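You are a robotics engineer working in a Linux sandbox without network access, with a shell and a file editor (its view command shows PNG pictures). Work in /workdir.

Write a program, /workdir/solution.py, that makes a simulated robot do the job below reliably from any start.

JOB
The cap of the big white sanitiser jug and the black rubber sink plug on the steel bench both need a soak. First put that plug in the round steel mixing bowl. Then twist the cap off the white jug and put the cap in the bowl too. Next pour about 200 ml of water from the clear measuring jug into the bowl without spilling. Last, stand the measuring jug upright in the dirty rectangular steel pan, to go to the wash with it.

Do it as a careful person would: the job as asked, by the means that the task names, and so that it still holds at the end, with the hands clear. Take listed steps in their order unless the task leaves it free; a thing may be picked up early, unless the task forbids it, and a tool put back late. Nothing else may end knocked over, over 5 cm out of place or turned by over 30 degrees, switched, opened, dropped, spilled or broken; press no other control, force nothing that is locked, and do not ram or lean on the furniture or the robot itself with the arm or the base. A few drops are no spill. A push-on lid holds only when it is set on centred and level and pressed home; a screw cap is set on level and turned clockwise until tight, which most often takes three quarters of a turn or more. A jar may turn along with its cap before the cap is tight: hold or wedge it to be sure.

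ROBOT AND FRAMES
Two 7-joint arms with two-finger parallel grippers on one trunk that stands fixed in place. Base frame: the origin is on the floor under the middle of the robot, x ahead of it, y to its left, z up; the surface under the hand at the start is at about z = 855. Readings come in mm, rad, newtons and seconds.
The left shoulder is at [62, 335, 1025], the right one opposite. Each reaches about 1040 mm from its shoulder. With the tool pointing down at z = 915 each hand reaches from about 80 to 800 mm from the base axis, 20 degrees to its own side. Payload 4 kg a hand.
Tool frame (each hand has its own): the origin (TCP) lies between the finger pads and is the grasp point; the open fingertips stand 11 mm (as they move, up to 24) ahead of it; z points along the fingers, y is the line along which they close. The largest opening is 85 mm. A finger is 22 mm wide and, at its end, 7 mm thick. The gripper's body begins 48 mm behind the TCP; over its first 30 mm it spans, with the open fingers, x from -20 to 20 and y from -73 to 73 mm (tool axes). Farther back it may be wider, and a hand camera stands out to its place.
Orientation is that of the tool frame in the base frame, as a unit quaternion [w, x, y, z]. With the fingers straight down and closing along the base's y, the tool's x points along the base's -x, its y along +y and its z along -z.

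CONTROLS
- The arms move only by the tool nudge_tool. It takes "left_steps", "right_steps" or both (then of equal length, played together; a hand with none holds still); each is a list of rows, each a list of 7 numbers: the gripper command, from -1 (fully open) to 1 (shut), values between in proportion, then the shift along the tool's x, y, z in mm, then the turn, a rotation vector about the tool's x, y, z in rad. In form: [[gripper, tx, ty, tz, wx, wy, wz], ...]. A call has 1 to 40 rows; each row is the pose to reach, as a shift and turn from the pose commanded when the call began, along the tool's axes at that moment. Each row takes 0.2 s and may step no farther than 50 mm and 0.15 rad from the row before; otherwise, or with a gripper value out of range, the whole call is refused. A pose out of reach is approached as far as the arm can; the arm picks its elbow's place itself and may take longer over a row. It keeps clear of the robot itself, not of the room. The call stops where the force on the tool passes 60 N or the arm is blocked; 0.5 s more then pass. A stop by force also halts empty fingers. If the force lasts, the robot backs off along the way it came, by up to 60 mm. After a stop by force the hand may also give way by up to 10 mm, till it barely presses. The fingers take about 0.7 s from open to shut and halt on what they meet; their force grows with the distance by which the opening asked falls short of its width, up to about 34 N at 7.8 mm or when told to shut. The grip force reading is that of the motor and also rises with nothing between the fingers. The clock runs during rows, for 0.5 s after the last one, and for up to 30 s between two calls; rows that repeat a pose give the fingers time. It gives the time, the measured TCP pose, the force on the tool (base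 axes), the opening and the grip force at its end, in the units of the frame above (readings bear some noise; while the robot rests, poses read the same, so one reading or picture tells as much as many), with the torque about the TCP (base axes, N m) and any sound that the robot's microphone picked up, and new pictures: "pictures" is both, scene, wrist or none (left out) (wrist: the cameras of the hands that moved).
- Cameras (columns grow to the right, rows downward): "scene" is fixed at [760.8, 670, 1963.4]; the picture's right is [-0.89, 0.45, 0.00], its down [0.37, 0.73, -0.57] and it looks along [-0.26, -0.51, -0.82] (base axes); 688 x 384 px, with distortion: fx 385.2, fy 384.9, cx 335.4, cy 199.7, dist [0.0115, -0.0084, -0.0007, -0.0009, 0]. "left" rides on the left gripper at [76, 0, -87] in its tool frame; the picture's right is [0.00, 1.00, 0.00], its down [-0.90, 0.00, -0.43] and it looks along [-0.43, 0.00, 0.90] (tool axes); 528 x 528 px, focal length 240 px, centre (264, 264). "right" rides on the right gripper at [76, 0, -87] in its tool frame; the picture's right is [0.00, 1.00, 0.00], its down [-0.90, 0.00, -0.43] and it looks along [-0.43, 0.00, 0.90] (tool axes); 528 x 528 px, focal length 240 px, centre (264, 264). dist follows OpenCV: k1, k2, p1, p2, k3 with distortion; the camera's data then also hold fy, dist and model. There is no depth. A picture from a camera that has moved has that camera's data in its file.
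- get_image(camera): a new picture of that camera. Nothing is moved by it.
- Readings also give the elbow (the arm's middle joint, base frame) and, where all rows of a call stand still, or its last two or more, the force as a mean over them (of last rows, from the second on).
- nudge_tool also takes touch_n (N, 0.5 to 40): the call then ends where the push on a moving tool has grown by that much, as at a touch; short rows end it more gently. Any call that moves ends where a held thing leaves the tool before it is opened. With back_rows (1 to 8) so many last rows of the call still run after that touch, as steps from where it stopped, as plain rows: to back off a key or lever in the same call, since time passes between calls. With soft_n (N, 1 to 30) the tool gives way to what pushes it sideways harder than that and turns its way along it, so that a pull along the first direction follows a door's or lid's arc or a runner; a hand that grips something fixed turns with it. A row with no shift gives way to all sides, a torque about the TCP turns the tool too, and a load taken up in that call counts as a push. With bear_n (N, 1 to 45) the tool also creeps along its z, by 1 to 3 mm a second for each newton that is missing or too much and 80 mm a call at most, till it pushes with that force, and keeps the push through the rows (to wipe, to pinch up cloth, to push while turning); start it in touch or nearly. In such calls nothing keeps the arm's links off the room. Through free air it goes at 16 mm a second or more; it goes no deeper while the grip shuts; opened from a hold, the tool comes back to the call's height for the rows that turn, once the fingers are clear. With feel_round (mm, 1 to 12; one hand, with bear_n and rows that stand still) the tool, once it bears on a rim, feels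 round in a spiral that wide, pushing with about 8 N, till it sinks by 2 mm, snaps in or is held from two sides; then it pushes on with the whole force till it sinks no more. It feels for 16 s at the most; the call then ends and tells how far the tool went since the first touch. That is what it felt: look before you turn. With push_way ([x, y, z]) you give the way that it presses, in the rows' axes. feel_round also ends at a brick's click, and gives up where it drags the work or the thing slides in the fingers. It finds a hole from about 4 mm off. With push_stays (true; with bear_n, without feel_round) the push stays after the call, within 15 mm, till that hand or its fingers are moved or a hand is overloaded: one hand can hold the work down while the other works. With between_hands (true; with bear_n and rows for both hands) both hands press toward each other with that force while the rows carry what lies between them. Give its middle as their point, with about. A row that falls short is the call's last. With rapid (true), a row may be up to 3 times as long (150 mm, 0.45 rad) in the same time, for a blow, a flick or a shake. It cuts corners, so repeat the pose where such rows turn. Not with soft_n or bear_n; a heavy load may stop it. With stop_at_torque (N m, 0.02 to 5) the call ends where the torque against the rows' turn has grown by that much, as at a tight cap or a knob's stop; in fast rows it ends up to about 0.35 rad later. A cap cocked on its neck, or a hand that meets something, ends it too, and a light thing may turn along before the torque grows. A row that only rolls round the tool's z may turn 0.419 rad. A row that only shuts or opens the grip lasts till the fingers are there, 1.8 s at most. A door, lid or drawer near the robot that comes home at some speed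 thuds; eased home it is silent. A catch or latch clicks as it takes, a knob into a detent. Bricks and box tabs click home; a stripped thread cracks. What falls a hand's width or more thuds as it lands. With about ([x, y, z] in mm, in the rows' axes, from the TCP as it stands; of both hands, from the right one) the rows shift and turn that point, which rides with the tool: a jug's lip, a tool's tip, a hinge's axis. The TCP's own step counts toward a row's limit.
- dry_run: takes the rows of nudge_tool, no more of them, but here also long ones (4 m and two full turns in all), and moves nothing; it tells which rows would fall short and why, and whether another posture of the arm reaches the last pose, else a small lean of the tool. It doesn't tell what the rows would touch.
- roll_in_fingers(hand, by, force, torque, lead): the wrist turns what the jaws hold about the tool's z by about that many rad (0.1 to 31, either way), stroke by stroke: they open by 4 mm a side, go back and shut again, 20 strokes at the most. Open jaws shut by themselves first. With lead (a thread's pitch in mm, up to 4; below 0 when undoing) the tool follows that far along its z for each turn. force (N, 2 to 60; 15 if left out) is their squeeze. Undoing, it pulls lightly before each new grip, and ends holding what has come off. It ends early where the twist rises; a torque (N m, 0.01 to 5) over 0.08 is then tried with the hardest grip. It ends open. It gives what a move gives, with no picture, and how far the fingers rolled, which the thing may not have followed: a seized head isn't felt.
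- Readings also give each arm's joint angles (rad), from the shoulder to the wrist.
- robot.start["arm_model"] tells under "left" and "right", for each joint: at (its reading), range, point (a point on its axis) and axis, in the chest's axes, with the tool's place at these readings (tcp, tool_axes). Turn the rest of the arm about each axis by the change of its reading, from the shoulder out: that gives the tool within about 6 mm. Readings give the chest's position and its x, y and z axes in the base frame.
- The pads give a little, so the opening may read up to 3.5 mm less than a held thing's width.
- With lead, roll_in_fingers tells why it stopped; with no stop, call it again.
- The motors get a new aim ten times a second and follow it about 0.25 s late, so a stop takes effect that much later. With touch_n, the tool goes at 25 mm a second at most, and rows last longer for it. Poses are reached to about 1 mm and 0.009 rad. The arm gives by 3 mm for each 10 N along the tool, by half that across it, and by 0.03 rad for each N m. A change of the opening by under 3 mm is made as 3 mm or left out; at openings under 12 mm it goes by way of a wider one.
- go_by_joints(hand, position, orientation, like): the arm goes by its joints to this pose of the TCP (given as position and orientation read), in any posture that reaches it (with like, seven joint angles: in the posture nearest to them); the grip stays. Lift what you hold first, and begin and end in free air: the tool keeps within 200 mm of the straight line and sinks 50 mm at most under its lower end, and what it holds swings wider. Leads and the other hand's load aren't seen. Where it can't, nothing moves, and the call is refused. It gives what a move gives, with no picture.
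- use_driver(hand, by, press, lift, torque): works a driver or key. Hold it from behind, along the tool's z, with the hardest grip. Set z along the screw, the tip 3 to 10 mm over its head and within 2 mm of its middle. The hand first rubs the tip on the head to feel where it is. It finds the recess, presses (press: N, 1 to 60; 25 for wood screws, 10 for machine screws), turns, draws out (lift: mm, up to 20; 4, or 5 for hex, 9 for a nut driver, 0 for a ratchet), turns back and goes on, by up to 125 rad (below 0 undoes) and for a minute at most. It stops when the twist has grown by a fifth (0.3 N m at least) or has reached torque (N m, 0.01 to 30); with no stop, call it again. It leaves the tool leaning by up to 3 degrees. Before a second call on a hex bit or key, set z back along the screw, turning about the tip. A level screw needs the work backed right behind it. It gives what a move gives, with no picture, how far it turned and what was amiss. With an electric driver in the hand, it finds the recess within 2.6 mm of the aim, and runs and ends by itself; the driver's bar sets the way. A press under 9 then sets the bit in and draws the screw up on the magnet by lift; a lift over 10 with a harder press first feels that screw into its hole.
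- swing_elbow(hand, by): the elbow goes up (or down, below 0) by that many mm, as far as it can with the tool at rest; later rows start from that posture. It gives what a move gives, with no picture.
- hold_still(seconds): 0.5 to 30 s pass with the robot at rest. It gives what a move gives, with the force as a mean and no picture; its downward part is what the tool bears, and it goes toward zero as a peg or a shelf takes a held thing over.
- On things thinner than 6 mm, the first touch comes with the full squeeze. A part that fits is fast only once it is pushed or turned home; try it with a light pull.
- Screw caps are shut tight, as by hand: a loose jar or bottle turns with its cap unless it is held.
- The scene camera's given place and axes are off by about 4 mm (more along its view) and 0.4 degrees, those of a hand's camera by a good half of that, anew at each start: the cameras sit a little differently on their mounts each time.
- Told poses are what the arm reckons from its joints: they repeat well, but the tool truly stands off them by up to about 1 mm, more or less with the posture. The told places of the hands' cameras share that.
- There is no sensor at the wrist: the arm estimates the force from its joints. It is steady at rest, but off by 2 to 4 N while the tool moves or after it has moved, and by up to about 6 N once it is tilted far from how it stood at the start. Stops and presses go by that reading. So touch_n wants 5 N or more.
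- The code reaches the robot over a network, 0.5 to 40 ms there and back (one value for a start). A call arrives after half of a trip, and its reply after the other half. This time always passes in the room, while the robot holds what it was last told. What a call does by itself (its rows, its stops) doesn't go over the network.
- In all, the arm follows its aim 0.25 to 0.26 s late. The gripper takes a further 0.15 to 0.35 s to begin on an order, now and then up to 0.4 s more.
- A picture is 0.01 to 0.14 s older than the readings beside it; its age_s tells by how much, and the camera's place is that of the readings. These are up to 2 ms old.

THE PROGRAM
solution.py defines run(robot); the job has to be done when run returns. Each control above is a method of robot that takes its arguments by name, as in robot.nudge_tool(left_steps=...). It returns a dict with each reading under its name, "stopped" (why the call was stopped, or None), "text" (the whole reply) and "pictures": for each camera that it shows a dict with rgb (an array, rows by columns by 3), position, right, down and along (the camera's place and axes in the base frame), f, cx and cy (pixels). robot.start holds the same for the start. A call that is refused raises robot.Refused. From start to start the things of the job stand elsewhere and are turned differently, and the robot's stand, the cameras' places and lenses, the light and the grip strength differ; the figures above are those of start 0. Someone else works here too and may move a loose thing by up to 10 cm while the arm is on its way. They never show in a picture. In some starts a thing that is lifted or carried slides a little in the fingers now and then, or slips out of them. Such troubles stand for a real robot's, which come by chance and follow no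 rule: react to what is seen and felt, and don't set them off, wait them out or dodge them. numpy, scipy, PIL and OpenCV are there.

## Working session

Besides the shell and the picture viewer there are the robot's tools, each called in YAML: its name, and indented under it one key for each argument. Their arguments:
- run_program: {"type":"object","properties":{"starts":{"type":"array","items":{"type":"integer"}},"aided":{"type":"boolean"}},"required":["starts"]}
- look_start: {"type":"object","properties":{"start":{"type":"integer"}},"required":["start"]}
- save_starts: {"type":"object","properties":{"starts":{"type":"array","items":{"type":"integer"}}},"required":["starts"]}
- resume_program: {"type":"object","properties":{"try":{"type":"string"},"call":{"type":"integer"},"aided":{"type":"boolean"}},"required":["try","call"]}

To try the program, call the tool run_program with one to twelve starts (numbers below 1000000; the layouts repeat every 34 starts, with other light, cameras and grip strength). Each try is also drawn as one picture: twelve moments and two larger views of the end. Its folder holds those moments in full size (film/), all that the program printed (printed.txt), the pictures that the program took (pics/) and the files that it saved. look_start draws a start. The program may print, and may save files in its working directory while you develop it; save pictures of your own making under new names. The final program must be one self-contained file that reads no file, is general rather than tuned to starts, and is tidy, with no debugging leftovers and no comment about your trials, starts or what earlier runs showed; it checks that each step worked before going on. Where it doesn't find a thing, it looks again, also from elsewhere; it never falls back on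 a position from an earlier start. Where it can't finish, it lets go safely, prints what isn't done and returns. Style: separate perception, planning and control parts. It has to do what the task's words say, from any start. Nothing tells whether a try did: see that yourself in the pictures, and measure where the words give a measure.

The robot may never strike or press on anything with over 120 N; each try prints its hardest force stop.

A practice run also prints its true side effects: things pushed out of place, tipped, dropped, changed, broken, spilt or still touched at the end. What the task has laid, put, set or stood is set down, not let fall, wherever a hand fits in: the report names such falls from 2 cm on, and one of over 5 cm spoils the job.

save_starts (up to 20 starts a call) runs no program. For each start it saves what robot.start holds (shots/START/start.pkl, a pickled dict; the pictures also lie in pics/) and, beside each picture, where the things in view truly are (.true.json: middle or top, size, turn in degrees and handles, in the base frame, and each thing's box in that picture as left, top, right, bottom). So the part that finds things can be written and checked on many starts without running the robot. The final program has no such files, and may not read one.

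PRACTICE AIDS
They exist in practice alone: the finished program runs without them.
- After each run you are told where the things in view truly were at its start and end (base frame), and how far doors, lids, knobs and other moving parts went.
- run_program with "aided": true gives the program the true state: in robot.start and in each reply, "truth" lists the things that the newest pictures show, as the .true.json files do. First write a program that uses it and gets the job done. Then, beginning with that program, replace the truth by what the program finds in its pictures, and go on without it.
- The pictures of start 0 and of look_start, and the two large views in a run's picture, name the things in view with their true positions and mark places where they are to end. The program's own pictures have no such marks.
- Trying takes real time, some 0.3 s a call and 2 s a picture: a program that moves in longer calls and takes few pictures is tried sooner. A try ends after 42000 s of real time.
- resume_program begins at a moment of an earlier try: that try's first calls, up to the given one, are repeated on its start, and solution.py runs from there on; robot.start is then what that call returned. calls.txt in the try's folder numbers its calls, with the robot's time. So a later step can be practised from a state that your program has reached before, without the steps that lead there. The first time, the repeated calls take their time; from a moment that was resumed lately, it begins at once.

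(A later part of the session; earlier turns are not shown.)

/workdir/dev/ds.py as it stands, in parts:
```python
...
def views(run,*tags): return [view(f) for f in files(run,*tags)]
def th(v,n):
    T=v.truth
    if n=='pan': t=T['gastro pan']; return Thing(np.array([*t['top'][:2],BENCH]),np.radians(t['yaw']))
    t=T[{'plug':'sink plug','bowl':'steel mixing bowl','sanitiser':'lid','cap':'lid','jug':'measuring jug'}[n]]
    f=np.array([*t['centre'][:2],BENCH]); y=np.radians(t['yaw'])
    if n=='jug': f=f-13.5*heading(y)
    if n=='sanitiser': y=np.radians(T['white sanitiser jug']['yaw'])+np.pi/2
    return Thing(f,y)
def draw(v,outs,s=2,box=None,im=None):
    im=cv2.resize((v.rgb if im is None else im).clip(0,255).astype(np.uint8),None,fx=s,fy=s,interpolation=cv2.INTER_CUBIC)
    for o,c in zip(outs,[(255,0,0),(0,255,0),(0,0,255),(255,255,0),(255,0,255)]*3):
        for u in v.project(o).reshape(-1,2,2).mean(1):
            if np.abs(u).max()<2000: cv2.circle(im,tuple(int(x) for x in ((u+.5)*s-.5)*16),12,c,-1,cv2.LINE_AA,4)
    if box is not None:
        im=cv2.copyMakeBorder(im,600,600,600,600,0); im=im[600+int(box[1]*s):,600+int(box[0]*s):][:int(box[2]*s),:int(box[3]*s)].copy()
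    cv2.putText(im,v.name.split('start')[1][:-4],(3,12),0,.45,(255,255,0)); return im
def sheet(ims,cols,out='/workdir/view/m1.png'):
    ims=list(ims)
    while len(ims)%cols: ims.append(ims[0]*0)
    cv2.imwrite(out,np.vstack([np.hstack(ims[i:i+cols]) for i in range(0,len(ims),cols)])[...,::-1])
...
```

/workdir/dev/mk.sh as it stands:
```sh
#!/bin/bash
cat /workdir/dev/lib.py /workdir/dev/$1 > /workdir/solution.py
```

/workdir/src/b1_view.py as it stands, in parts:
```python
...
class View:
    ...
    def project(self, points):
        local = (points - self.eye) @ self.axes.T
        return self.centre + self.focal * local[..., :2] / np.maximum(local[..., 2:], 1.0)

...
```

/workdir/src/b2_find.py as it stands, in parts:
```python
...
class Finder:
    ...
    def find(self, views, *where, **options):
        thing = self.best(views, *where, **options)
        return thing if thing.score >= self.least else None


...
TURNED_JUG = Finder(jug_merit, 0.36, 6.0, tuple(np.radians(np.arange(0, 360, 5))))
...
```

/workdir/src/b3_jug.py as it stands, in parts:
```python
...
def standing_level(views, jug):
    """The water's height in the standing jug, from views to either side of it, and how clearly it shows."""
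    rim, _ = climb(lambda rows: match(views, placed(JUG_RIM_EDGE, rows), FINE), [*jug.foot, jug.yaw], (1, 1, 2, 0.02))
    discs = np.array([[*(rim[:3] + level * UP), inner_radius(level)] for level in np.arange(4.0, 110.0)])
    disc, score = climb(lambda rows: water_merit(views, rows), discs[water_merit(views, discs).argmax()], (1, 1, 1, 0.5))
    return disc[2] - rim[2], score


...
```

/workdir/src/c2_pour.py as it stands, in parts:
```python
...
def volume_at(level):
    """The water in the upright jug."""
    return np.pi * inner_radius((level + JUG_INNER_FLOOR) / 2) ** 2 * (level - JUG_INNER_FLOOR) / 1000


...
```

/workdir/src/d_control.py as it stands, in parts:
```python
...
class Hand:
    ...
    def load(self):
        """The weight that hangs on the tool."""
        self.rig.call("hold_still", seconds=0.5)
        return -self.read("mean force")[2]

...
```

run_program:
  starts: [1,2,3,4,5,9,13,14,15,18,19,20]
  aided: true

```text
start 1: the program ran to its end; ended at 110 s after 61 calls; force stops 0; side effects: measuring jug tipped; spilled 282 ml or g; measuring jug is still touched; something was spilt; picture: runs/015_start1/film.png
truly, at the start (base frame, mm): sink plug middle [395.0, 519.0, 871.0], turned -123.0 degrees; steel mixing bowl middle [580.0, 83.0, 917.0], turned -90.0 degrees; white sanitiser jug middle [418.0, 331.0, 1001.0], turned -7.0 degrees; lid middle [418.0, 329.0, 1143.0], turned -7.0 degrees; measuring jug middle [500.0, -178.0, 927.0], turned -32.0 degrees; gastro pan top [583.0, -490.0, 859.0], turned -170.0 degrees
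truly, at the end (base frame, mm): sink plug middle [395.0, 519.0, 871.0], turned -123.0 degrees; steel mixing bowl middle [580.0, 83.0, 917.0], turned -90.0 degrees; white sanitiser jug middle [418.0, 331.0, 1001.0], turned -7.0 degrees; lid middle [418.0, 329.0, 1143.0], turned -7.0 degrees; measuring jug middle [599.0, -125.0, 1087.0], turned -159.0 degrees; gastro pan top [583.0, -490.0, 859.0], turned -170.0 degrees; scouring pad middle [750.0, -77.0, 860.0], turned -90.0 degrees; steel scourer middle [790.0, 63.0, 872.0], turned -90.0 degrees; sanitiser pump middle [931.0, 40.0, 1074.0], slid to -0.0 (shut 0.0, open 20.0); steam pan middle [583.0, -490.0, 905.0], turned -170.0 degrees
truly, parts that move: utensil drawer slides from 0 (shut) to 400 (open) mm: 0 at the start, 0 to 0 on the way, 0 at the end; sanitiser pump slides from 0 (shut) to 20 (open) mm: -0 at the start, -0 to -0 on the way, -0 at the end; dish soap pump slides from 0 (shut) to 20 (open) mm: -0 at the start, -0 to -0 on the way, -0 at the end
level 44.19 held [41.06  0.62] V 300

start 2: the program ran to its end; ended at 109 s after 59 calls; force stops 0; side effects: measuring jug tipped; spilled 213 ml or g; measuring jug is still touched; something was spilt; picture: runs/015_start2/film.png
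truly, at the start (base frame, mm): sink plug middle [458.0, 565.0, 871.0], turned 68.0 degrees; steel mixing bowl middle [467.0, -30.0, 917.0], turned -90.0 degrees; white sanitiser jug middle [366.0, 353.0, 1001.0], turned 165.0 degrees; lid middle [367.0, 355.0, 1143.0], turned 165.0 degrees; measuring jug middle [347.0, -265.0, 927.0], turned -90.0 degrees; gastro pan top [575.0, -522.0, 859.0], turned -86.0 degrees
truly, at the end (base frame, mm): sink plug middle [458.0, 565.0, 871.0], turned 68.0 degrees; steel mixing bowl middle [467.0, -30.0, 917.0], turned -90.0 degrees; white sanitiser jug middle [366.0, 353.0, 1001.0], turned 165.0 degrees; lid middle [367.0, 355.0, 1143.0], turned 165.0 degrees; measuring jug middle [500.0, -203.0, 1057.0], turned 40.0 degrees; gastro pan top [575.0, -522.0, 859.0], turned -86.0 degrees; scouring pad middle [637.0, -190.0, 860.0], turned -90.0 degrees; steel scourer middle [677.0, -50.0, 872.0], turned -90.0 degrees; steam pan middle [575.0, -522.0, 905.0], turned -86.0 degrees
truly, parts that move: cutlery drawer slides from 0 (shut) to 400 (open) mm: 0 at the start, 0 to 0 on the way, 0 at the end; sanitiser pump slides from 0 (shut) to 20 (open) mm: -0 at the start, -0 to -0 on the way, -0 at the end
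level 50.44 held [43.88  0.56] V 351

start 3: the program ran to its end; ended at 111 s after 61 calls; force stops 0; side effects: measuring jug tipped; spilled 248 ml or g; measuring jug is still touched; something was spilt; picture: runs/015_start3/film.png
truly, at the start (base frame, mm): sink plug middle [450.0, 592.0, 871.0], turned -92.0 degrees; steel mixing bowl middle [505.0, 65.0, 917.0], turned 7.0 degrees; white sanitiser jug middle [440.0, 402.0, 1001.0], turned -68.0 degrees; lid middle [438.0, 401.0, 1143.0], turned -68.0 degrees; measuring jug middle [397.0, -179.0, 927.0], turned -89.0 degrees; gastro pan top [503.0, -506.0, 859.0], turned 173.0 degrees; steam pan middle [503.0, -506.0, 905.0], turned 173.0 degrees
truly, at the end (base frame, mm): sink plug middle [450.0, 592.0, 871.0], turned -92.0 degrees; steel mixing bowl middle [501.0, 70.0, 917.0], turned 9.0 degrees; white sanitiser jug middle [440.0, 402.0, 1001.0], turned -68.0 degrees; lid middle [438.0, 401.0, 1143.0], turned -68.0 degrees; measuring jug middle [516.0, -107.0, 1076.0], turned 26.0 degrees; gastro pan top [503.0, -506.0, 859.0], turned 173.0 degrees; scouring pad middle [729.0, -140.0, 860.0], turned -90.0 degrees; steel scourer middle [769.0, 0.0, 872.0], turned -90.0 degrees; sanitiser pump middle [881.0, 40.0, 1074.0], slid to -0.0 (shut 0.0, open 20.0)
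truly, parts that move: utensil drawer slides from 0 (shut) to 400 (open) mm: 0 at the start, 0 to 0 on the way, 0 at the end; cutlery drawer slides from 0 (shut) to 400 (open) mm: 0 at the start, 0 to 0 on the way, 0 at the end; sanitiser pump slides from 0 (shut) to 20 (open) mm: -0 at the start, -0 to -0 on the way, -0 at the end; dish soap pump slides from 0 (shut) to 20 (open) mm: -0 at the start, -0 to -0 on the way, -0 at the end
level 37.94 held [38.06  0.6 ] V 250

start 4: the program ran to its end; ended at 114 s after 61 calls; force stops 0; side effects: measuring jug tipped; spilled 331 ml or g; measuring jug is still touched; something was spilt; picture: runs/015_start4/film.png
truly, at the start (base frame, mm): sink plug middle [497.0, 699.0, 871.0], turned -95.0 degrees; steel mixing bowl middle [476.0, 44.0, 917.0], turned 138.0 degrees; white sanitiser jug middle [595.0, 528.0, 1001.0], turned -2.0 degrees; lid middle [595.0, 526.0, 1143.0], turned -2.0 degrees; measuring jug middle [452.0, -265.0, 927.0], turned -96.0 degrees; gastro pan top [710.0, -339.0, 859.0], turned -90.0 degrees; steam pan middle [710.0, -339.0, 905.0], turned -90.0 degrees
truly, at the end (base frame, mm): sink plug middle [497.0, 699.0, 871.0], turned -95.0 degrees; steel mixing bowl middle [476.0, 44.0, 917.0], turned 138.0 degrees; white sanitiser jug middle [595.0, 528.0, 1001.0], turned -2.0 degrees; lid middle [595.0, 526.0, 1143.0], turned -2.0 degrees; measuring jug middle [588.0, -221.0, 1076.0], turned 0.0 degrees; gastro pan top [710.0, -339.0, 859.0], turned -90.0 degrees; steam pan middle [710.0, -339.0, 905.0], turned -90.0 degrees; scouring pad middle [750.0, -19.0, 860.0], turned -90.0 degrees
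truly, parts that move: cutlery drawer slides from 0 (shut) to 400 (open) mm: 0 at the start, 0 to 0 on the way, 0 at the end; sanitiser pump slides from 0 (shut) to 20 (open) mm: -0 at the start, -0 to -0 on the way, -0 at the end
level 49.62 held [45.   0.7] V 344

start 5: the program ran to its end; ended at 110 s after 62 calls; force stops 0; side effects: measuring jug tipped; spilled 266 ml or g; measuring jug is still touched; something was spilt; picture: runs/015_start5/film.png
truly, at the start (base frame, mm): sink plug middle [377.0, 620.0, 871.0], turned -94.0 degrees; steel mixing bowl middle [448.0, 149.0, 917.0], turned -90.0 degrees; white sanitiser jug middle [477.0, 434.0, 1001.0], turned -125.0 degrees; lid middle [475.0, 435.0, 1143.0], turned -125.0 degrees; measuring jug middle [381.0, -108.0, 927.0], turned -172.0 degrees; gastro pan top [608.0, -433.0, 859.0], turned -40.0 degrees; steam pan middle [608.0, -433.0, 905.0], turned -40.0 degrees
truly, at the end (base frame, mm): sink plug middle [377.0, 620.0, 871.0], turned -94.0 degrees; steel mixing bowl middle [448.0, 149.0, 917.0], turned -90.0 degrees; white sanitiser jug middle [477.0, 434.0, 1001.0], turned -125.0 degrees; lid middle [475.0, 435.0, 1143.0], turned -125.0 degrees; measuring jug middle [504.0, -24.0, 1075.0], turned 54.0 degrees; gastro pan top [608.0, -433.0, 859.0], turned -40.0 degrees; scouring pad middle [750.0, -14.0, 860.0], turned -90.0 degrees
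truly, parts that move: cutlery drawer slides from 0 (shut) to 400 (open) mm: 0 at the start, 0 to 0 on the way, 0 at the end; utensil drawer slides from 0 (shut) to 400 (open) mm: 0 at the start, 0 to 0 on the way, 0 at the end; sanitiser pump slides from 0 (shut) to 20 (open) mm: -0 at the start, -0 to -0 on the way, -0 at the end
level 41.94 held [36.25  0.39] V 282

start 9: the program ran to its end; ended at 111 s after 62 calls; force stops 0; side effects: measuring jug tipped; spilled 276 ml or g; measuring jug is still touched; something was spilt; picture: runs/015_start9/film.png
truly, at the start (base frame, mm): sink plug middle [436.0, 585.0, 871.0], turned -6.0 degrees; steel mixing bowl middle [444.0, 145.0, 917.0], turned 161.0 degrees; white sanitiser jug middle [480.0, 416.0, 1001.0], turned 72.0 degrees; lid middle [482.0, 415.0, 1143.0], turned 72.0 degrees; measuring jug middle [349.0, -146.0, 927.0], turned -140.0 degrees; gastro pan top [651.0, -335.0, 859.0], turned 90.0 degrees; steam pan middle [651.0, -335.0, 905.0], turned 90.0 degrees
truly, at the end (base frame, mm): sink plug middle [436.0, 585.0, 871.0], turned -6.0 degrees; steel mixing bowl middle [444.0, 145.0, 917.0], turned 161.0 degrees; white sanitiser jug middle [480.0, 416.0, 1001.0], turned 72.0 degrees; lid middle [482.0, 415.0, 1143.0], turned 72.0 degrees; measuring jug middle [480.0, -57.0, 1071.0], turned 32.0 degrees; gastro pan top [651.0, -335.0, 859.0], turned 90.0 degrees; scouring pad middle [700.0, -7.0, 860.0], turned -90.0 degrees; steam pan middle [651.0, -335.0, 905.0], turned 90.0 degrees; steel scourer middle [740.0, 133.0, 872.0], turned -90.0 degrees; sanitiser pump middle [881.0, 40.0, 1074.0], slid to -0.0 (shut 0.0, open 20.0)
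truly, parts that move: utensil drawer slides from 0 (shut) to 400 (open) mm: 0 at the start, 0 to 0 on the way, 0 at the end; cutlery drawer slides from 0 (shut) to 400 (open) mm: 0 at the start, 0 to 0 on the way, 0 at the end; sanitiser pump slides from 0 (shut) to 20 (open) mm: -0 at the start, -0 to -0 on the way, -0 at the end; dish soap pump slides from 0 (shut) to 20 (open) mm: -0 at the start, -0 to -0 on the way, -0 at the end
level 44.5 held [41.    0.67] V 303

start 13: the program ran to its end; ended at 118 s after 62 calls; force stops 0; side effects: measuring jug tipped; spilled 330 ml or g; measuring jug is still touched; something was spilt; picture: runs/015_start13/film.png
truly, at the start (base frame, mm): sink plug middle [392.0, 657.0, 871.0], turned 90.0 degrees; steel mixing bowl middle [472.0, 104.0, 917.0], turned -8.0 degrees; white sanitiser jug middle [452.0, 364.0, 1001.0], turned 57.0 degrees; lid middle [454.0, 363.0, 1143.0], turned 57.0 degrees; measuring jug middle [562.0, -195.0, 927.0], turned -128.0 degrees; gastro pan top [642.0, -512.0, 859.0], turned 161.0 degrees
truly, at the end (base frame, mm): sink plug middle [392.0, 657.0, 871.0], turned 90.0 degrees; steel mixing bowl middle [472.0, 104.0, 917.0], turned -8.0 degrees; white sanitiser jug middle [452.0, 364.0, 1001.0], turned 57.0 degrees; lid middle [454.0, 363.0, 1143.0], turned 57.0 degrees; measuring jug middle [680.0, -153.0, 1095.0], turned -159.0 degrees; gastro pan top [642.0, -512.0, 859.0], turned 161.0 degrees; scouring pad middle [750.0, -105.0, 860.0], turned -90.0 degrees; steel scourer middle [790.0, 35.0, 872.0], turned -90.0 degrees; sanitiser pump middle [931.0, 40.0, 1074.0], slid to -0.0 (shut 0.0, open 20.0); steam pan middle [642.0, -512.0, 905.0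], turned 161.0 degrees; box of nitrile gloves middle [940.0, -170.0, 1443.0], turned -90.0 degrees; sanitiser bottle middle [950.0, 40.0, 947.0], turned -90.0 degrees; worn grey pad middle [915.0, -345.0, 858.0], turned -90.0 degrees
truly, parts that move: utensil drawer slides from 0 (shut) to 400 (open) mm: 0 at the start, 0 to 0 on the way, 0 at the end; sanitiser pump slides from 0 (shut) to 20 (open) mm: -0 at the start, -0 to -0 on the way, -0 at the end
level 49.06 held [45.69  0.59] V 340

start 14: the program ran to its end; ended at 112 s after 62 calls; force stops 0; side effects: measuring jug tipped; spilled 262 ml or g; measuring jug is still touched; something was spilt; picture: runs/015_start14/film.png
truly, at the start (base frame, mm): sink plug middle [398.0, 550.0, 871.0], turned 66.0 degrees; steel mixing bowl middle [532.0, 74.0, 917.0], turned 76.0 degrees; white sanitiser jug middle [462.0, 350.0, 1001.0], turned 11.0 degrees; lid middle [462.0, 348.0, 1143.0], turned 11.0 degrees; measuring jug middle [390.0, -228.0, 927.0], turned -138.0 degrees; gastro pan top [634.0, -519.0, 859.0], turned 7.0 degrees; steam pan middle [634.0, -519.0, 905.0], turned 7.0 degrees
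truly, at the end (base frame, mm): sink plug middle [398.0, 550.0, 871.0], turned 66.0 degrees; steel mixing bowl middle [532.0, 74.0, 917.0], turned 76.0 degrees; white sanitiser jug middle [462.0, 350.0, 1001.0], turned 11.0 degrees; lid middle [462.0, 348.0, 1143.0], turned 11.0 degrees; measuring jug middle [542.0, -169.0, 1064.0], turned 14.0 degrees; gastro pan top [634.0, -519.0, 859.0], turned 7.0 degrees; scouring pad middle [750.0, -117.0, 860.0], turned -90.0 degrees; steel scourer middle [790.0, 23.0, 872.0], turned -90.0 degrees; steam pan middle [634.0, -519.0, 905.0], turned 7.0 degrees
truly, parts that move: utensil drawer slides from 0 (shut) to 400 (open) mm: 0 at the start, 0 to 0 on the way, 0 at the end; cutlery drawer slides from 0 (shut) to 400 (open) mm: 0 at the start, 0 to 0 on the way, 0 at the end; sanitiser pump slides from 0 (shut) to 20 (open) mm: -0 at the start, -0 to -0 on the way, -0 at the end
level 45.69 held [40.75  0.63] V 312

start 15: the program ran to its end; ended at 113 s after 61 calls; force stops 0; side effects: measuring jug tipped; spilled 343 ml or g; measuring jug is still touched; something was spilt; picture: runs/015_start15/film.png
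truly, at the start (base frame, mm): sink plug middle [455.0, 660.0, 871.0], turned -167.0 degrees; steel mixing bowl middle [580.0, 96.0, 917.0], turned -90.0 degrees; white sanitiser jug middle [596.0, 335.0, 1001.0], turned 98.0 degrees; lid middle [598.0, 335.0, 1143.0], turned 98.0 degrees; measuring jug middle [366.0, 26.0, 927.0], turned 97.0 degrees; gastro pan top [677.0, -479.0, 859.0], turned -106.0 degrees; steam pan middle [677.0, -479.0, 905.0], turned -106.0 degrees
truly, at the end (base frame, mm): sink plug middle [455.0, 660.0, 871.0], turned -167.0 degrees; steel mixing bowl middle [577.0, 94.0, 917.0], turned -95.0 degrees; white sanitiser jug middle [596.0, 335.0, 1001.0], turned 98.0 degrees; lid middle [598.0, 335.0, 1143.0], turned 98.0 degrees; measuring jug middle [446.0, 106.0, 1084.0], turned -134.0 degrees; gastro pan top [677.0, -479.0, 859.0], turned -106.0 degrees
truly, parts that move: utensil drawer slides from 0 (shut) to 400 (open) mm: 0 at the start, 0 to 0 on the way, 0 at the end
level 48.94 held [47.69  0.49] V 339

start 18: the program ran to its end; ended at 107 s after 61 calls; force stops 0; side effects: measuring jug tipped; spilled 275 ml or g; measuring jug is still touched; something was spilt; picture: runs/015_start18/film.png
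truly, at the start (base frame, mm): sink plug middle [405.0, 659.0, 871.0], turned 30.0 degrees; steel mixing bowl middle [473.0, 131.0, 917.0], turned 100.0 degrees; white sanitiser jug middle [486.0, 439.0, 1001.0], turned -21.0 degrees; lid middle [485.0, 437.0, 1143.0], turned -21.0 degrees; measuring jug middle [378.0, -178.0, 927.0], turned 15.0 degrees; gastro pan top [630.0, -432.0, 859.0], turned -90.0 degrees; steam pan middle [630.0, -432.0, 905.0], turned -90.0 degrees
truly, at the end (base frame, mm): sink plug middle [405.0, 659.0, 871.0], turned 30.0 degrees; steel mixing bowl middle [473.0, 131.0, 917.0], turned 100.0 degrees; white sanitiser jug middle [486.0, 439.0, 1001.0], turned -21.0 degrees; lid middle [485.0, 437.0, 1143.0], turned -21.0 degrees; measuring jug middle [497.0, -116.0, 1062.0], turned 21.0 degrees; gastro pan top [630.0, -432.0, 859.0], turned -90.0 degrees; scouring pad middle [750.0, -57.0, 860.0], turned -90.0 degrees; steam pan middle [630.0, -432.0, 905.0], turned -90.0 degrees
truly, parts that move: cutlery drawer slides from 0 (shut) to 400 (open) mm: 0 at the start, 0 to 0 on the way, 0 at the end; utensil drawer slides from 0 (shut) to 400 (open) mm: 0 at the start, 0 to 0 on the way, 0 at the end
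level 48.62 held [46.44  0.7 ] V 336

start 19: the program ran to its end; ended at 115 s after 61 calls; force stops 0; side effects: measuring jug tipped; spilled 274 ml or g; measuring jug is still touched; something was spilt; picture: runs/015_start19/film.png
truly, at the start (base frame, mm): sink plug middle [355.0, 665.0, 871.0], turned 3.0 degrees; steel mixing bowl middle [519.0, 107.0, 917.0], turned -17.0 degrees; white sanitiser jug middle [475.0, 405.0, 1001.0], turned -116.0 degrees; lid middle [473.0, 406.0, 1143.0], turned -116.0 degrees; measuring jug middle [521.0, -188.0, 927.0], turned 150.0 degrees; gastro pan top [594.0, -521.0, 859.0], turned 7.0 degrees; steam pan middle [594.0, -521.0, 905.0], turned 7.0 degrees
truly, at the end (base frame, mm): sink plug middle [355.0, 665.0, 871.0], turned 3.0 degrees; steel mixing bowl middle [519.0, 107.0, 917.0], turned -17.0 degrees; white sanitiser jug middle [475.0, 405.0, 1001.0], turned -116.0 degrees; lid middle [473.0, 406.0, 1143.0], turned -116.0 degrees; measuring jug middle [639.0, -165.0, 1094.0], turned -166.0 degrees; gastro pan top [594.0, -521.0, 859.0], turned 7.0 degrees; scouring pad middle [750.0, -79.0, 860.0], turned -90.0 degrees; steel scourer middle [790.0, 61.0, 872.0], turned -90.0 degrees; steam pan middle [594.0, -521.0, 905.0], turned 7.0 degrees
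truly, parts that move: utensil drawer slides from 0 (shut) to 400 (open) mm: 0 at the start, 0 to 0 on the way, 0 at the end; dish soap pump slides from 0 (shut) to 20 (open) mm: -0 at the start, -0 to -0 on the way, -0 at the end; sanitiser pump slides from 0 (shut) to 20 (open) mm: -0 at the start, -0 to -0 on the way, -0 at the end
level 41.62 held [38.5   0.56] V 279

start 20: the program ran to its end; ended at 112 s after 61 calls; force stops 0; side effects: measuring jug tipped; spilled 302 ml or g; measuring jug is still touched; something was spilt; picture: runs/015_start20/film.png
truly, at the start (base frame, mm): sink plug middle [364.0, 674.0, 871.0], turned 167.0 degrees; steel mixing bowl middle [530.0, 103.0, 917.0], turned -90.0 degrees; white sanitiser jug middle [376.0, 362.0, 1001.0], turned -38.0 degrees; lid middle [375.0, 360.0, 1143.0], turned -38.0 degrees; measuring jug middle [461.0, -138.0, 927.0], turned 159.0 degrees; gastro pan top [579.0, -447.0, 859.0], turned 59.0 degrees; steam pan middle [579.0, -447.0, 905.0], turned 59.0 degrees
truly, at the end (base frame, mm): sink plug middle [364.0, 674.0, 871.0], turned 167.0 degrees; steel mixing bowl middle [530.0, 103.0, 917.0], turned -90.0 degrees; white sanitiser jug middle [376.0, 362.0, 1001.0], turned -38.0 degrees; lid middle [375.0, 360.0, 1143.0], turned -38.0 degrees; measuring jug middle [586.0, -93.0, 1086.0], turned -153.0 degrees; gastro pan top [579.0, -447.0, 859.0], turned 59.0 degrees; scouring pad middle [700.0, -57.0, 860.0], turned -90.0 degrees; sanitiser pump middle [881.0, 40.0, 1074.0], slid to -0.0 (shut 0.0, open 20.0); steel scourer middle [740.0, 83.0, 872.0], turned -90.0 degrees; steam pan middle [579.0, -447.0, 905.0], turned 59.0 degrees; sanitiser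 bottle middle [900.0, 40.0, 947.0], turned -90.0 degrees
truly, parts that move: utensil drawer slides from 0 (shut) to 400 (open) mm: 0 at the start, 0 to 0 on the way, 0 at the end; sanitiser pump slides from 0 (shut) to 20 (open) mm: -0 at the start, -0 to -0 on the way, -0 at the end; dish soap pump slides from 0 (shut) to 20 (open) mm: -0 at the start, -0 to -0 on the way, -0 at the end
level 43.56 held [44.56  0.55] V 295
```

```bash
cd /workdir
python - <<'E'
import sys; sys.path.insert(0,'dev')
from ds import *
for s in (3,15):
    for f in sorted(glob.glob(f'runs/015_start{s}/v_*.pkl')):
        d=pickle.load(open(f,'rb')); print(s,f.split('/')[-1],d['truth']['steel mixing bowl']['centre'],d['truth']['measuring jug'].get('tilt'))
E
grep -h held runs/015_start*/trace.txt | awk 'NR%1==0' | grep -v "true [0-3] " 
```

```text
3 v_000_left_survey.pkl [505.0, 65.0, 917.0] 0
3 v_001_left_survey.pkl [505.0, 65.0, 917.0] 0
3 v_002_right_survey.pkl [505.0, 65.0, 917.0] 0
3 v_003_right_survey.pkl [505.0, 65.0, 917.0] 0
3 v_004_right_extra.pkl [505.0, 65.0, 917.0] 0
3 v_005_right_extra.pkl [505.0, 65.0, 917.0] 0
3 v_006_right_extra.pkl [505.0, 65.0, 917.0] 0
3 v_007_right_extra.pkl [505.0, 65.0, 917.0] 0
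3 v_008_right_inspect.pkl [505.0, 65.0, 917.0] 0
3 v_009_right_inspect.pkl [505.0, 65.0, 917.0] 0
3 v_010_right_inspect.pkl [505.0, 65.0, 917.0] 0
3 v_011_right_pick_up.pkl [505.0, 65.0, 917.0] 0
3 v_012_right_pick_up.pkl [505.0, 65.0, 917.0] 0
3 v_013_right_pick_up.pkl [505.0, 65.0, 917.0] 0
3 v_014_right_carry-check_grip.pkl [505.0, 65.0, 917.0] 1
3 v_015_right_run-check_grip.pkl [505.0, 65.0, 917.0] 1
3 v_016_right_carry-check_grip.pkl [505.0, 65.0, 917.0] 1
3 v_017_right_run-check_grip.pkl [505.0, 65.0, 917.0] 40
15 v_000_left_survey.pkl [580.0, 96.0, 917.0] 0
15 v_001_left_survey.pkl [580.0, 96.0, 917.0] 0
15 v_002_right_survey.pkl [580.0, 96.0, 917.0] 0
15 v_003_right_survey.pkl [580.0, 96.0, 917.0] 0
15 v_004_right_extra.pkl [580.0, 96.0, 917.0] 0
15 v_005_right_extra.pkl [580.0, 96.0, 917.0] 0
15 v_006_right_extra.pkl [580.0, 96.0, 917.0] 0
15 v_007_right_extra.pkl [580.0, 96.0, 917.0] 0
15 v_008_right_inspect.pkl [580.0, 96.0, 917.0] 0
15 v_009_right_inspect.pkl [580.0, 96.0, 917.0] 0
15 v_010_right_inspect.pkl [580.0, 96.0, 917.0] 0
15 v_011_right_pick_up.pkl [580.0, 96.0, 917.0] 0
15 v_012_right_pick_up.pkl [580.0, 96.0, 917.0] 0
15 v_013_right_pick_up.pkl [580.0, 96.0, 917.0] 1
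15 v_014_right_carry-check_grip.pkl [580.0, 96.0, 917.0] 2
15 v_015_right_run-check_grip.pkl [580.0, 96.0, 917.0] 2
15 v_016_right_carry-check_grip.pkl [580.0, 96.0, 917.0] 0
15 v_017_right_run-check_grip.pkl [580.0, 96.0, 917.0] 38
  held [0.64 3.44 4.24] sag -1.76 tilt 38.19 true 38 0.47
  held [-0.77  2.14  1.74] sag -0.7 tilt 3.97 true 4 0.56
  held [-1.16  1.19  1.38] sag -0.23 tilt 37.4 true 38 0.4
  held [0.74 0.8  0.86] sag -0.47 tilt 37.18 true 38 0.45
  held [-3.23 -4.66  4.96] sag -2.83 tilt 39.09 true 38 0.42
  held [-2.28  6.36  6.98] sag -3.84 tilt 4.46 true 5 0.57
  held [-1.5   6.51  6.31] sag -3.74 tilt 4.36 true 5 0.57
  held [-0.34  5.36  5.46] sag -2.9 tilt 37.8 true 39 0.49
  held [-0.48 -1.52  0.99] sag -1.22 tilt 37.48 true 38 0.5
  held [-1.05  4.65  5.19] sag -2.58 tilt 3.21 true 4 0.53
  held [-0.82  5.    4.68] sag -2.7 tilt 3.33 true 4 0.53
  held [-0.47  6.49  6.16] sag -3.49 tilt 38.77 true 39 0.48
  held [ 0.83 -5.53  5.02] sag -3.55 tilt 38.41 true 39 0.38
  held [-1.48  9.06 12.79] sag -5.8 tilt 42.49 true 40 0.44
  held [-1.15  3.26  2.94] sag -2.05 tilt 39.49 true 39 0.59
  held [-0.51 -4.03  1.31] sag -1.97 tilt 39.19 true 38 0.4
  held [1.38 4.49 5.22] sag -2.45 tilt 39.5 true 38 0.51
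```

View /workdir/runs/015_start2/film.png

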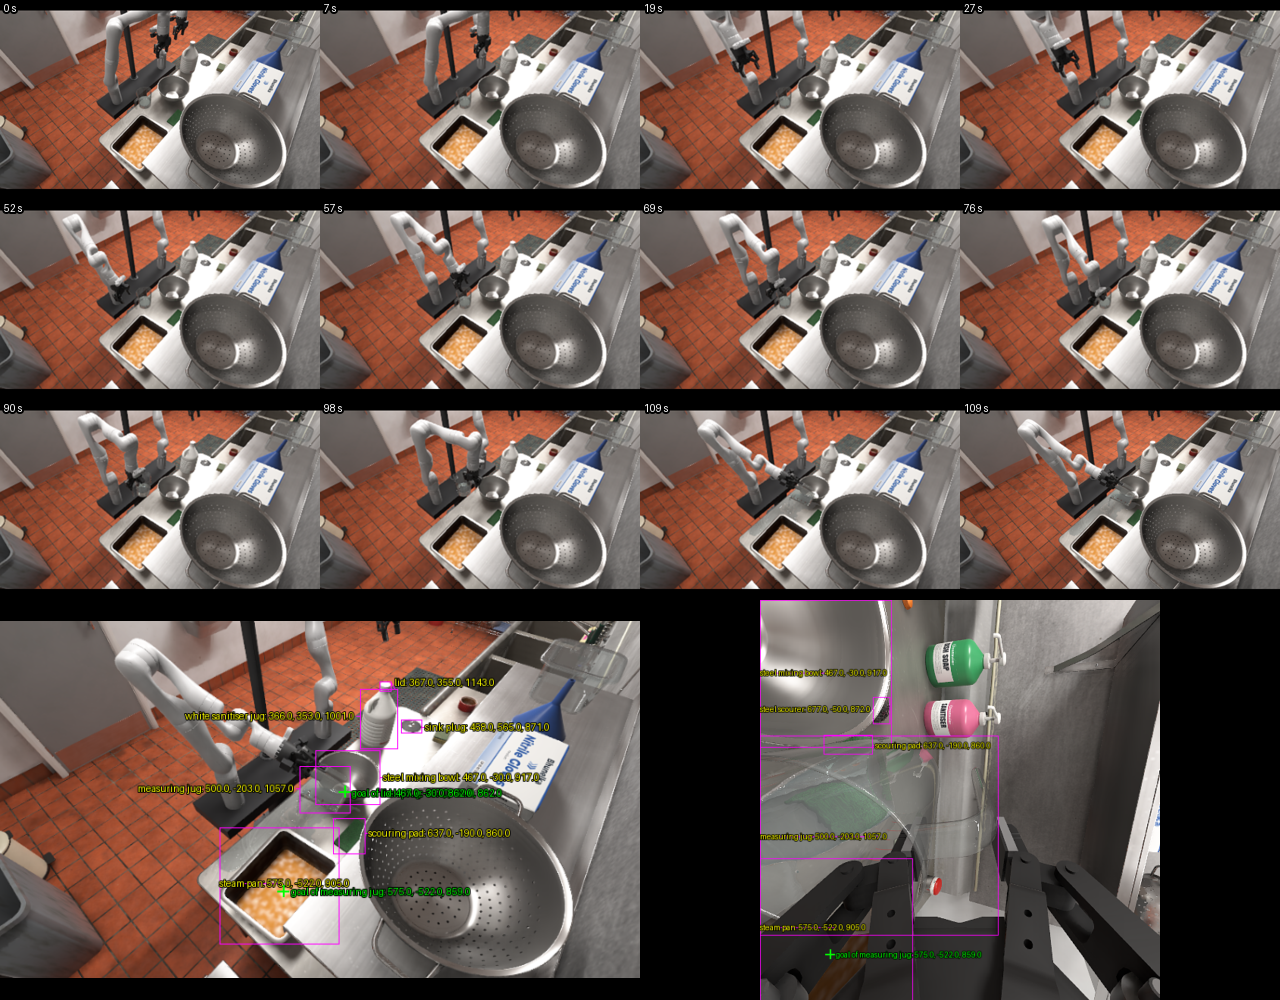

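```bash
cd /workdir; for s in 1 2 3 4 5 9 13 14 15 18 19 20; do echo "== $s"; grep -h -e short -e stop runs/015_start$s/trace.txt | cut -c1-330; done; ls runs/015_start2/pics | tail -5; ls runs/015_start2/film; tail -3 runs/015_start2/calls.txt | cut -c1-300
```

```text
== 1
  short right [ 552.7 -142.8 1145.2] [ 0.11  0.32 -0.3   2.53 -0.03 -1.32  1.67] clock: 110.4
== 2
  short right [ 250.9 -295.9 1040.3] [ 0.05 -0.88  0.16  2.53 -0.2   0.8   0.48] clock: 54.2
  short right [ 470.5 -217.4 1132.7] [ 0.9  -0.34  0.5   2.53 -0.44 -0.39  2.06] clock: 108.8
== 3
  short right [ 483.4 -125.8 1143.2] [-1.55  0.08 -1.92  2.53  0.16 -0.76  1.48] clock: 111.3
== 4
  short right [ 549.7 -230.4 1140.5] [-0.24  0.11 -0.44  2.53  0.02 -0.96  1.58] clock: 113.8
== 5
  short right [ 472.9  -49.7 1139.5] [-0.28  0.21 -0.96  2.53 -0.08 -1.01 -1.4 ] clock: 109.6
== 9
  short right [ 453.2  -77.3 1139.2] [-0.93  0.4  -1.79  2.53  2.69  0.85 -0.93] clock: 111.0
== 13
== 14
  short right [ 511.6 -178.  1132.9] [ 0.38 -0.04  0.06  2.53  0.   -0.71  1.59] clock: 111.8
== 15
  short right [ 411.6   71.4 1142.2] [ 1.14  0.31  0.37  2.53  0.06 -1.3  -1.65] clock: 113.1
== 18
  short right [ 470.8 -133.  1132.7] [ 1.39 -0.27  0.8   2.52 -0.38 -0.53  2.  ] clock: 106.8
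== 19
== 20
  short right [ 539.2 -115.2 1144.2] [ 0.24  0.27 -0.19  2.53  0.02 -1.25 -1.53] clock: 112.4
064_right.png
068_right.json
068_right.png
072_right.json
072_right.png
00_0s.png
01_7s.png
02_19s.png
03_27s.png
04_52s.png
05_57s.png
06_69s.png
07_76s.png
08_90s.png
09_98s.png
10_109s.png
11_109s.png
57 104.1 s hold_still
58 104.1 s get_image
59 108.8 s nudge_tool
```

```bash
cd /workdir; cat > dev/fk.py <<'E'
import pickle, numpy as np
from scipy.spatial.transform import Rotation
def fk(start, side, q):
    s=pickle.load(open(f'/workdir/shots/{start%34}/start.pkl','rb')); m=s['arm_model'][side]
    R=np.eye(3); p=np.zeros(3)
    for j,a in zip(m['joints'],q):
        r=Rotation.from_rotvec(np.array(j['axis'])*(a-j['at'])).as_matrix(); pt=np.array(j['point'])
        p=p+R@(pt-r@pt); R=R@r
    return p+R@np.array(m['tcp'])+np.array(s['chest position']), R@np.array(m['tool_axes']).T
E
python - <<'E'
import pickle,re,sys,numpy as np
s=pickle.load(open('shots/2/start.pkl','rb')); m=s['arm_model']['right']; print(type(m), m.keys() if isinstance(m,dict) else m)
print(str(m)[:900])
E
```

```text
<class 'dict'> dict_keys(['at', 'range', 'point', 'axis', 'slides', 'tcp', 'tool_axes'])
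{'at': [0.69551, 0.29967, -0.00279, 0.8025, -0.00017, 2.03872, 2.44416], 'range': [[-3.05433, 3.05433], [-2.19911, 2.19911], [-3.05433, 3.05433], [0.03491, 2.53073], [-3.05433, 3.05433], [-2.04204, 2.04204], [-3.05433, 3.05433]], 'point': [[60.0, -330.0, -128.4], [63.4, -334.1, 0.0], [115.2, -299.2, 201.0], [158.8, -254.5, 402.0], [297.2, -130.2, 496.1], [369.5, -69.3, 544.0], [369.4, -69.0, 376.5]], 'axis': [[0.0, 0.0, 1.0], [-0.6408, 0.7677, 0.0], [-0.2267, -0.1892, -0.9554], [-0.6428, 0.766, 0.0008], [-0.6837, -0.5733, -0.4516], [-0.6429, 0.766, 0.001], [0.0002, -0.0011, 1.0]], 'slides': [False, False, False, False, False, False, False], 'tcp': [369.4, -68.8, 234.5], 'tool_axes': [[-1.0, -0.0008, 0.0002], [-0.0008, 1.0, 0.0011], [-0.0002, 0.0011, -1.0]]}
```

```bash
cd /workdir; cat > dev/fk.py <<'E'
import pickle, numpy as np
from scipy.spatial.transform import Rotation
def fk(start, side, q):
    s=pickle.load(open(f'/workdir/shots/{start%34}/start.pkl','rb')); m=s['arm_model'][side]
    R=np.eye(3); p=np.zeros(3)
    for ax,at,pt,a in zip(m['axis'],m['at'],m['point'],q):
        r=Rotation.from_rotvec(np.array(ax)*(a-at)).as_matrix(); pt=np.array(pt)
        p=p+R@(pt-r@pt); R=R@r
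    return p+R@np.array(m['tcp'])+np.array(s['chest position']), R@np.array(m['tool_axes']).T
E
python - <<'E'
import sys,re; sys.path.insert(0,'dev')
from fk import *
for s in (1,2,3,4,5,9,14,15,18,20):
    l=[x for x in open(f'runs/015_start{s}/trace.txt') if 'short' in x][-1]
    a,b=re.findall(r'\[(.*?)\]',l)[:2]; p,R=fk(s,'right',[float(x) for x in b.split()])
    print(s,a,p.round(),np.degrees(np.arccos(-R[2,2])).round(1))
E
python - <<'E'
import cv2,numpy as np
ims=[]
for s in (1,2,3,4,5,9,13,14,15,18,19,20):
    im=cv2.imread(f'/workdir/runs/015_start{s}/film.png'); c=im[600:1000,760:1160].copy(); cv2.putText(c,str(s),(5,20),0,.7,(0,0,255),2); ims.append(c)
cv2.imwrite('/workdir/view/m1.png',np.vstack([np.hstack(ims[i:i+4]) for i in (0,4,8)]))
E
```

```text
1  552.7 -142.8 1145.2 [ 553. -144. 1143.] 92.9
2  470.5 -217.4 1132.7 [ 471. -217. 1136.] 71.6
3  483.4 -125.8 1143.2 [ 481. -121. 1142.] 80.4
4  549.7 -230.4 1140.5 [ 549. -230. 1140.] 84.4
5  472.9  -49.7 1139.5 [ 472.  -49. 1140.] 85.3
9  453.2  -77.3 1139.2 [ 452.  -77. 1138.] 79.3
14  511.6 -178.  1132.9 [ 513. -179. 1131.] 78.0
15  411.6   71.4 1142.2 [ 413.   70. 1141.] 92.5
18  470.8 -133.  1132.7 [ 473. -134. 1133.] 73.5
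20  539.2 -115.2 1144.2 [ 537. -113. 1144.] 91.5
```

View /workdir/view/m1.png

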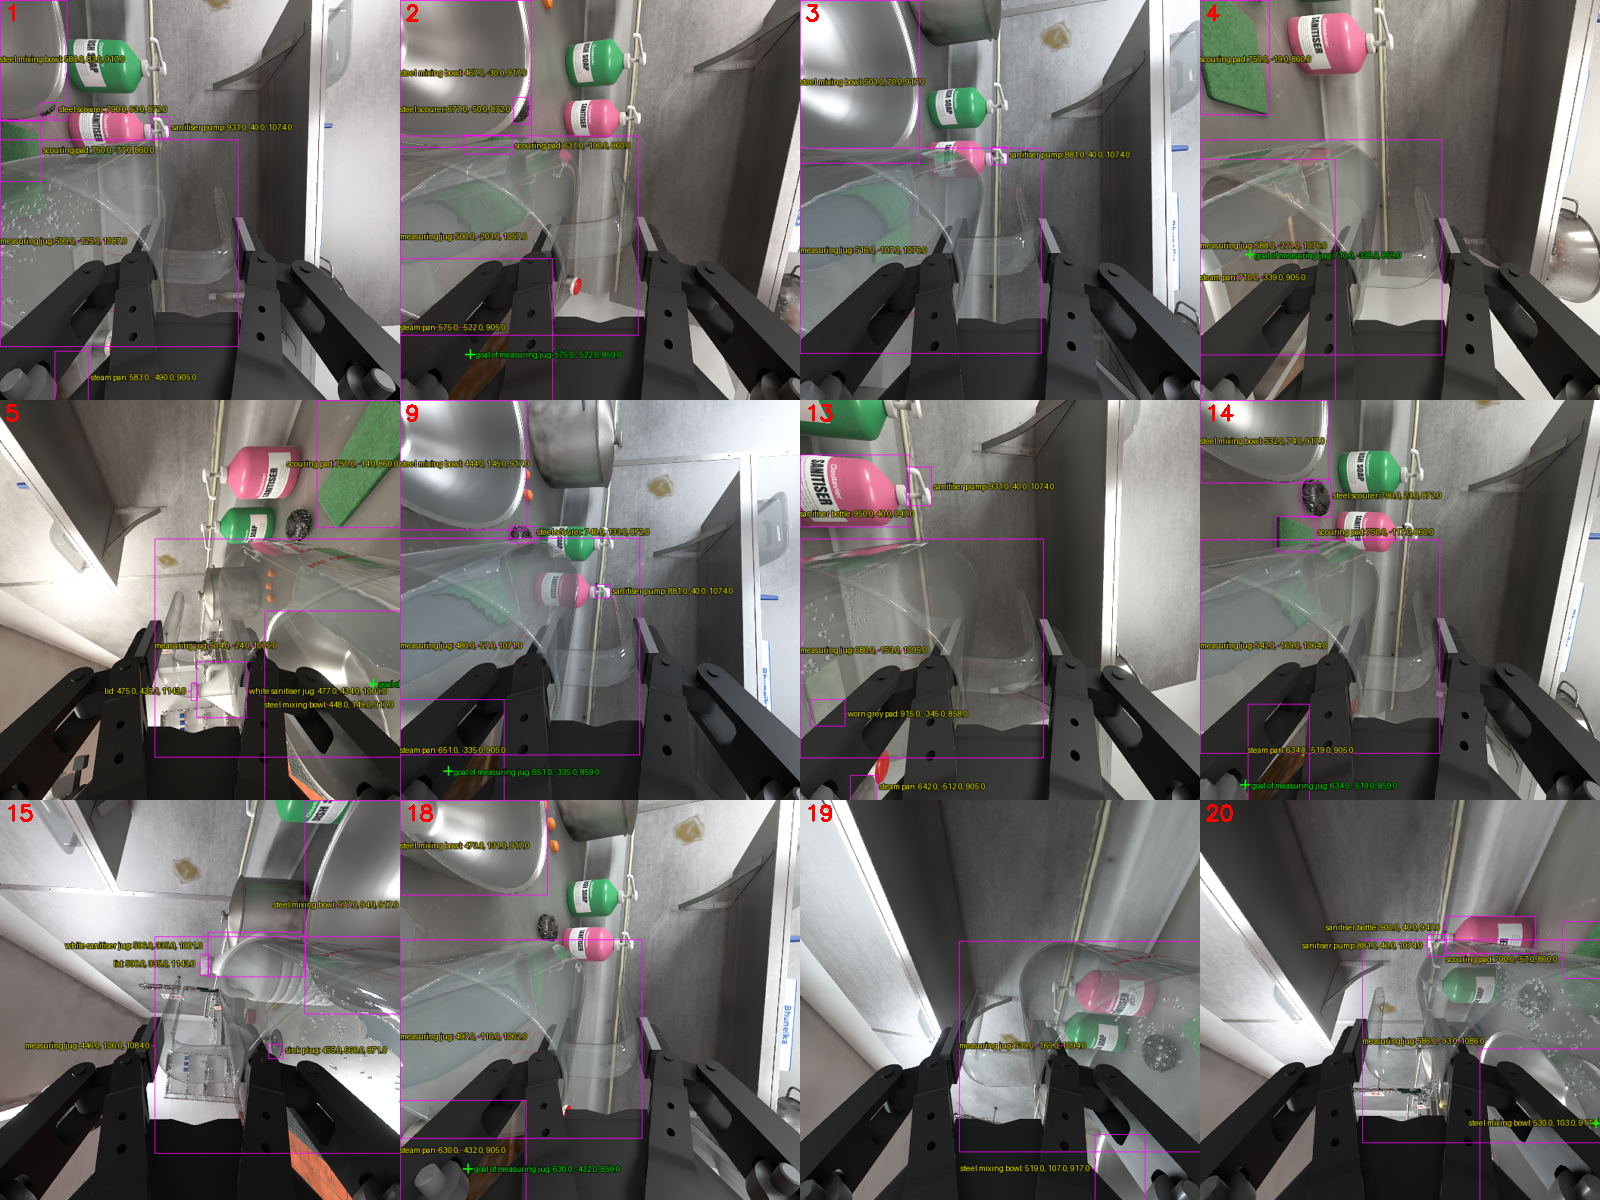

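```bash
cd /workdir
cat > dev/t16.py <<'E'
import sys; sys.path.insert(0,'/workdir/dev')
from ds import *
import itertools
TRUE={1:282,13:330,15:343,19:274,20:302,4:333,5:267,3:None,9:None,14:None,18:None,2:None}
Ls=np.arange(5,80,.1); Vs=volume_at(Ls)
sets={'insp12':(5,6),'wide':(0,1),'wide+insp':(0,1,5,6),'all':(0,1,2,3,4,5,6),'fb':(2,3),'w+fb':(0,1,2,3),'insp012':(4,5,6)}
print(list(sets))
rows=[]
for s,V in TRUE.items():
    run=f'/workdir/runs/015_start{s}'; vs=views(run,'extra')+views(run,'inspect')[-3:]
    if len(vs)!=7: print(s,len(vs)); continue
    j=th(vs[-1],'jug'); j=TURNED_JUG.find(vs[4:],j.foot,6)
    r=[standing_level([vs[i] for i in k],j) for k in sets.values()]
    L=np.interp(V,Vs,Ls) if V else np.nan
    print(s,round(L,1),' '.join(f'{a:5.1f}({b:.2f})' for a,b in r)); rows.append([a-L for a,b in r])
print(np.nanmean(rows,0).round(2),np.nanstd(rows,0).round(2))
E
python dev/t16.py
python - <<'E'
import sys; sys.path.insert(0,'/workdir/dev')
from ds import *
ims=[]
for s in (1,19):
    run=f'/workdir/runs/015_start{s}'; vs=views(run,'extra')+views(run,'inspect')[-2:]
    j=th(vs[-1],'jug')
    for v in vs[:3]+vs[4:5]:
        c=v.project(j.at(50)); ims.append(draw(v,[],3,(c[0]-70,c[1]-70,140,140)))
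sheet(ims,4)
E
```

```text
['insp12', 'wide', 'wide+insp', 'all', 'fb', 'w+fb', 'insp012']
1 41.9  44.1(0.77)  40.7(0.56)  41.9(0.66)  40.8(0.65)  39.3(0.68)  39.5(0.62)  43.4(0.70)
13 47.9  49.1(0.81)  49.4(0.55)  48.7(0.67)  48.4(0.67)  45.1(0.70)  48.6(0.62)  48.6(0.74)
15 49.5  49.0(0.71)  48.9(0.57)  48.5(0.64)  48.8(0.63)  48.8(0.67)  48.6(0.62)  48.6(0.64)
19 40.9  41.8(0.74)  40.9(0.55)  41.2(0.64)  40.8(0.64)  42.3(0.69)  40.9(0.61)  40.1(0.67)
20 44.4  43.8(0.70)  43.8(0.53)  43.5(0.61)  43.6(0.61)  42.7(0.67)  43.6(0.60)  43.5(0.64)
4 48.2  49.6(0.75)  48.4(0.58)  48.9(0.66)  49.5(0.65)  49.5(0.70)  48.8(0.64)  50.3(0.67)
5 40.1  41.9(0.79)  41.1(0.54)  40.9(0.66)  40.7(0.64)  40.3(0.68)  40.0(0.60)  41.8(0.70)
3 nan  37.9(0.71)  37.1(0.54)  37.3(0.62)  37.7(0.62)  40.0(0.70)  37.6(0.61)  38.3(0.64)
9 nan  43.9(0.75)  43.2(0.57)  43.2(0.65)  42.4(0.65)  43.1(0.71)  42.0(0.64)  43.5(0.68)
14 nan  45.6(0.73)  43.0(0.51)  43.9(0.61)  44.0(0.61)  44.9(0.67)  43.4(0.58)  45.5(0.65)
18 nan  48.5(0.81)  47.4(0.49)  48.0(0.65)  47.4(0.66)  49.0(0.77)  47.3(0.61)  48.1(0.73)
2 6
[ 0.91  0.03  0.1  -0.08 -0.71 -0.43  0.48] [1.01 0.89 0.73 0.83 1.6  0.99 1.22]
```

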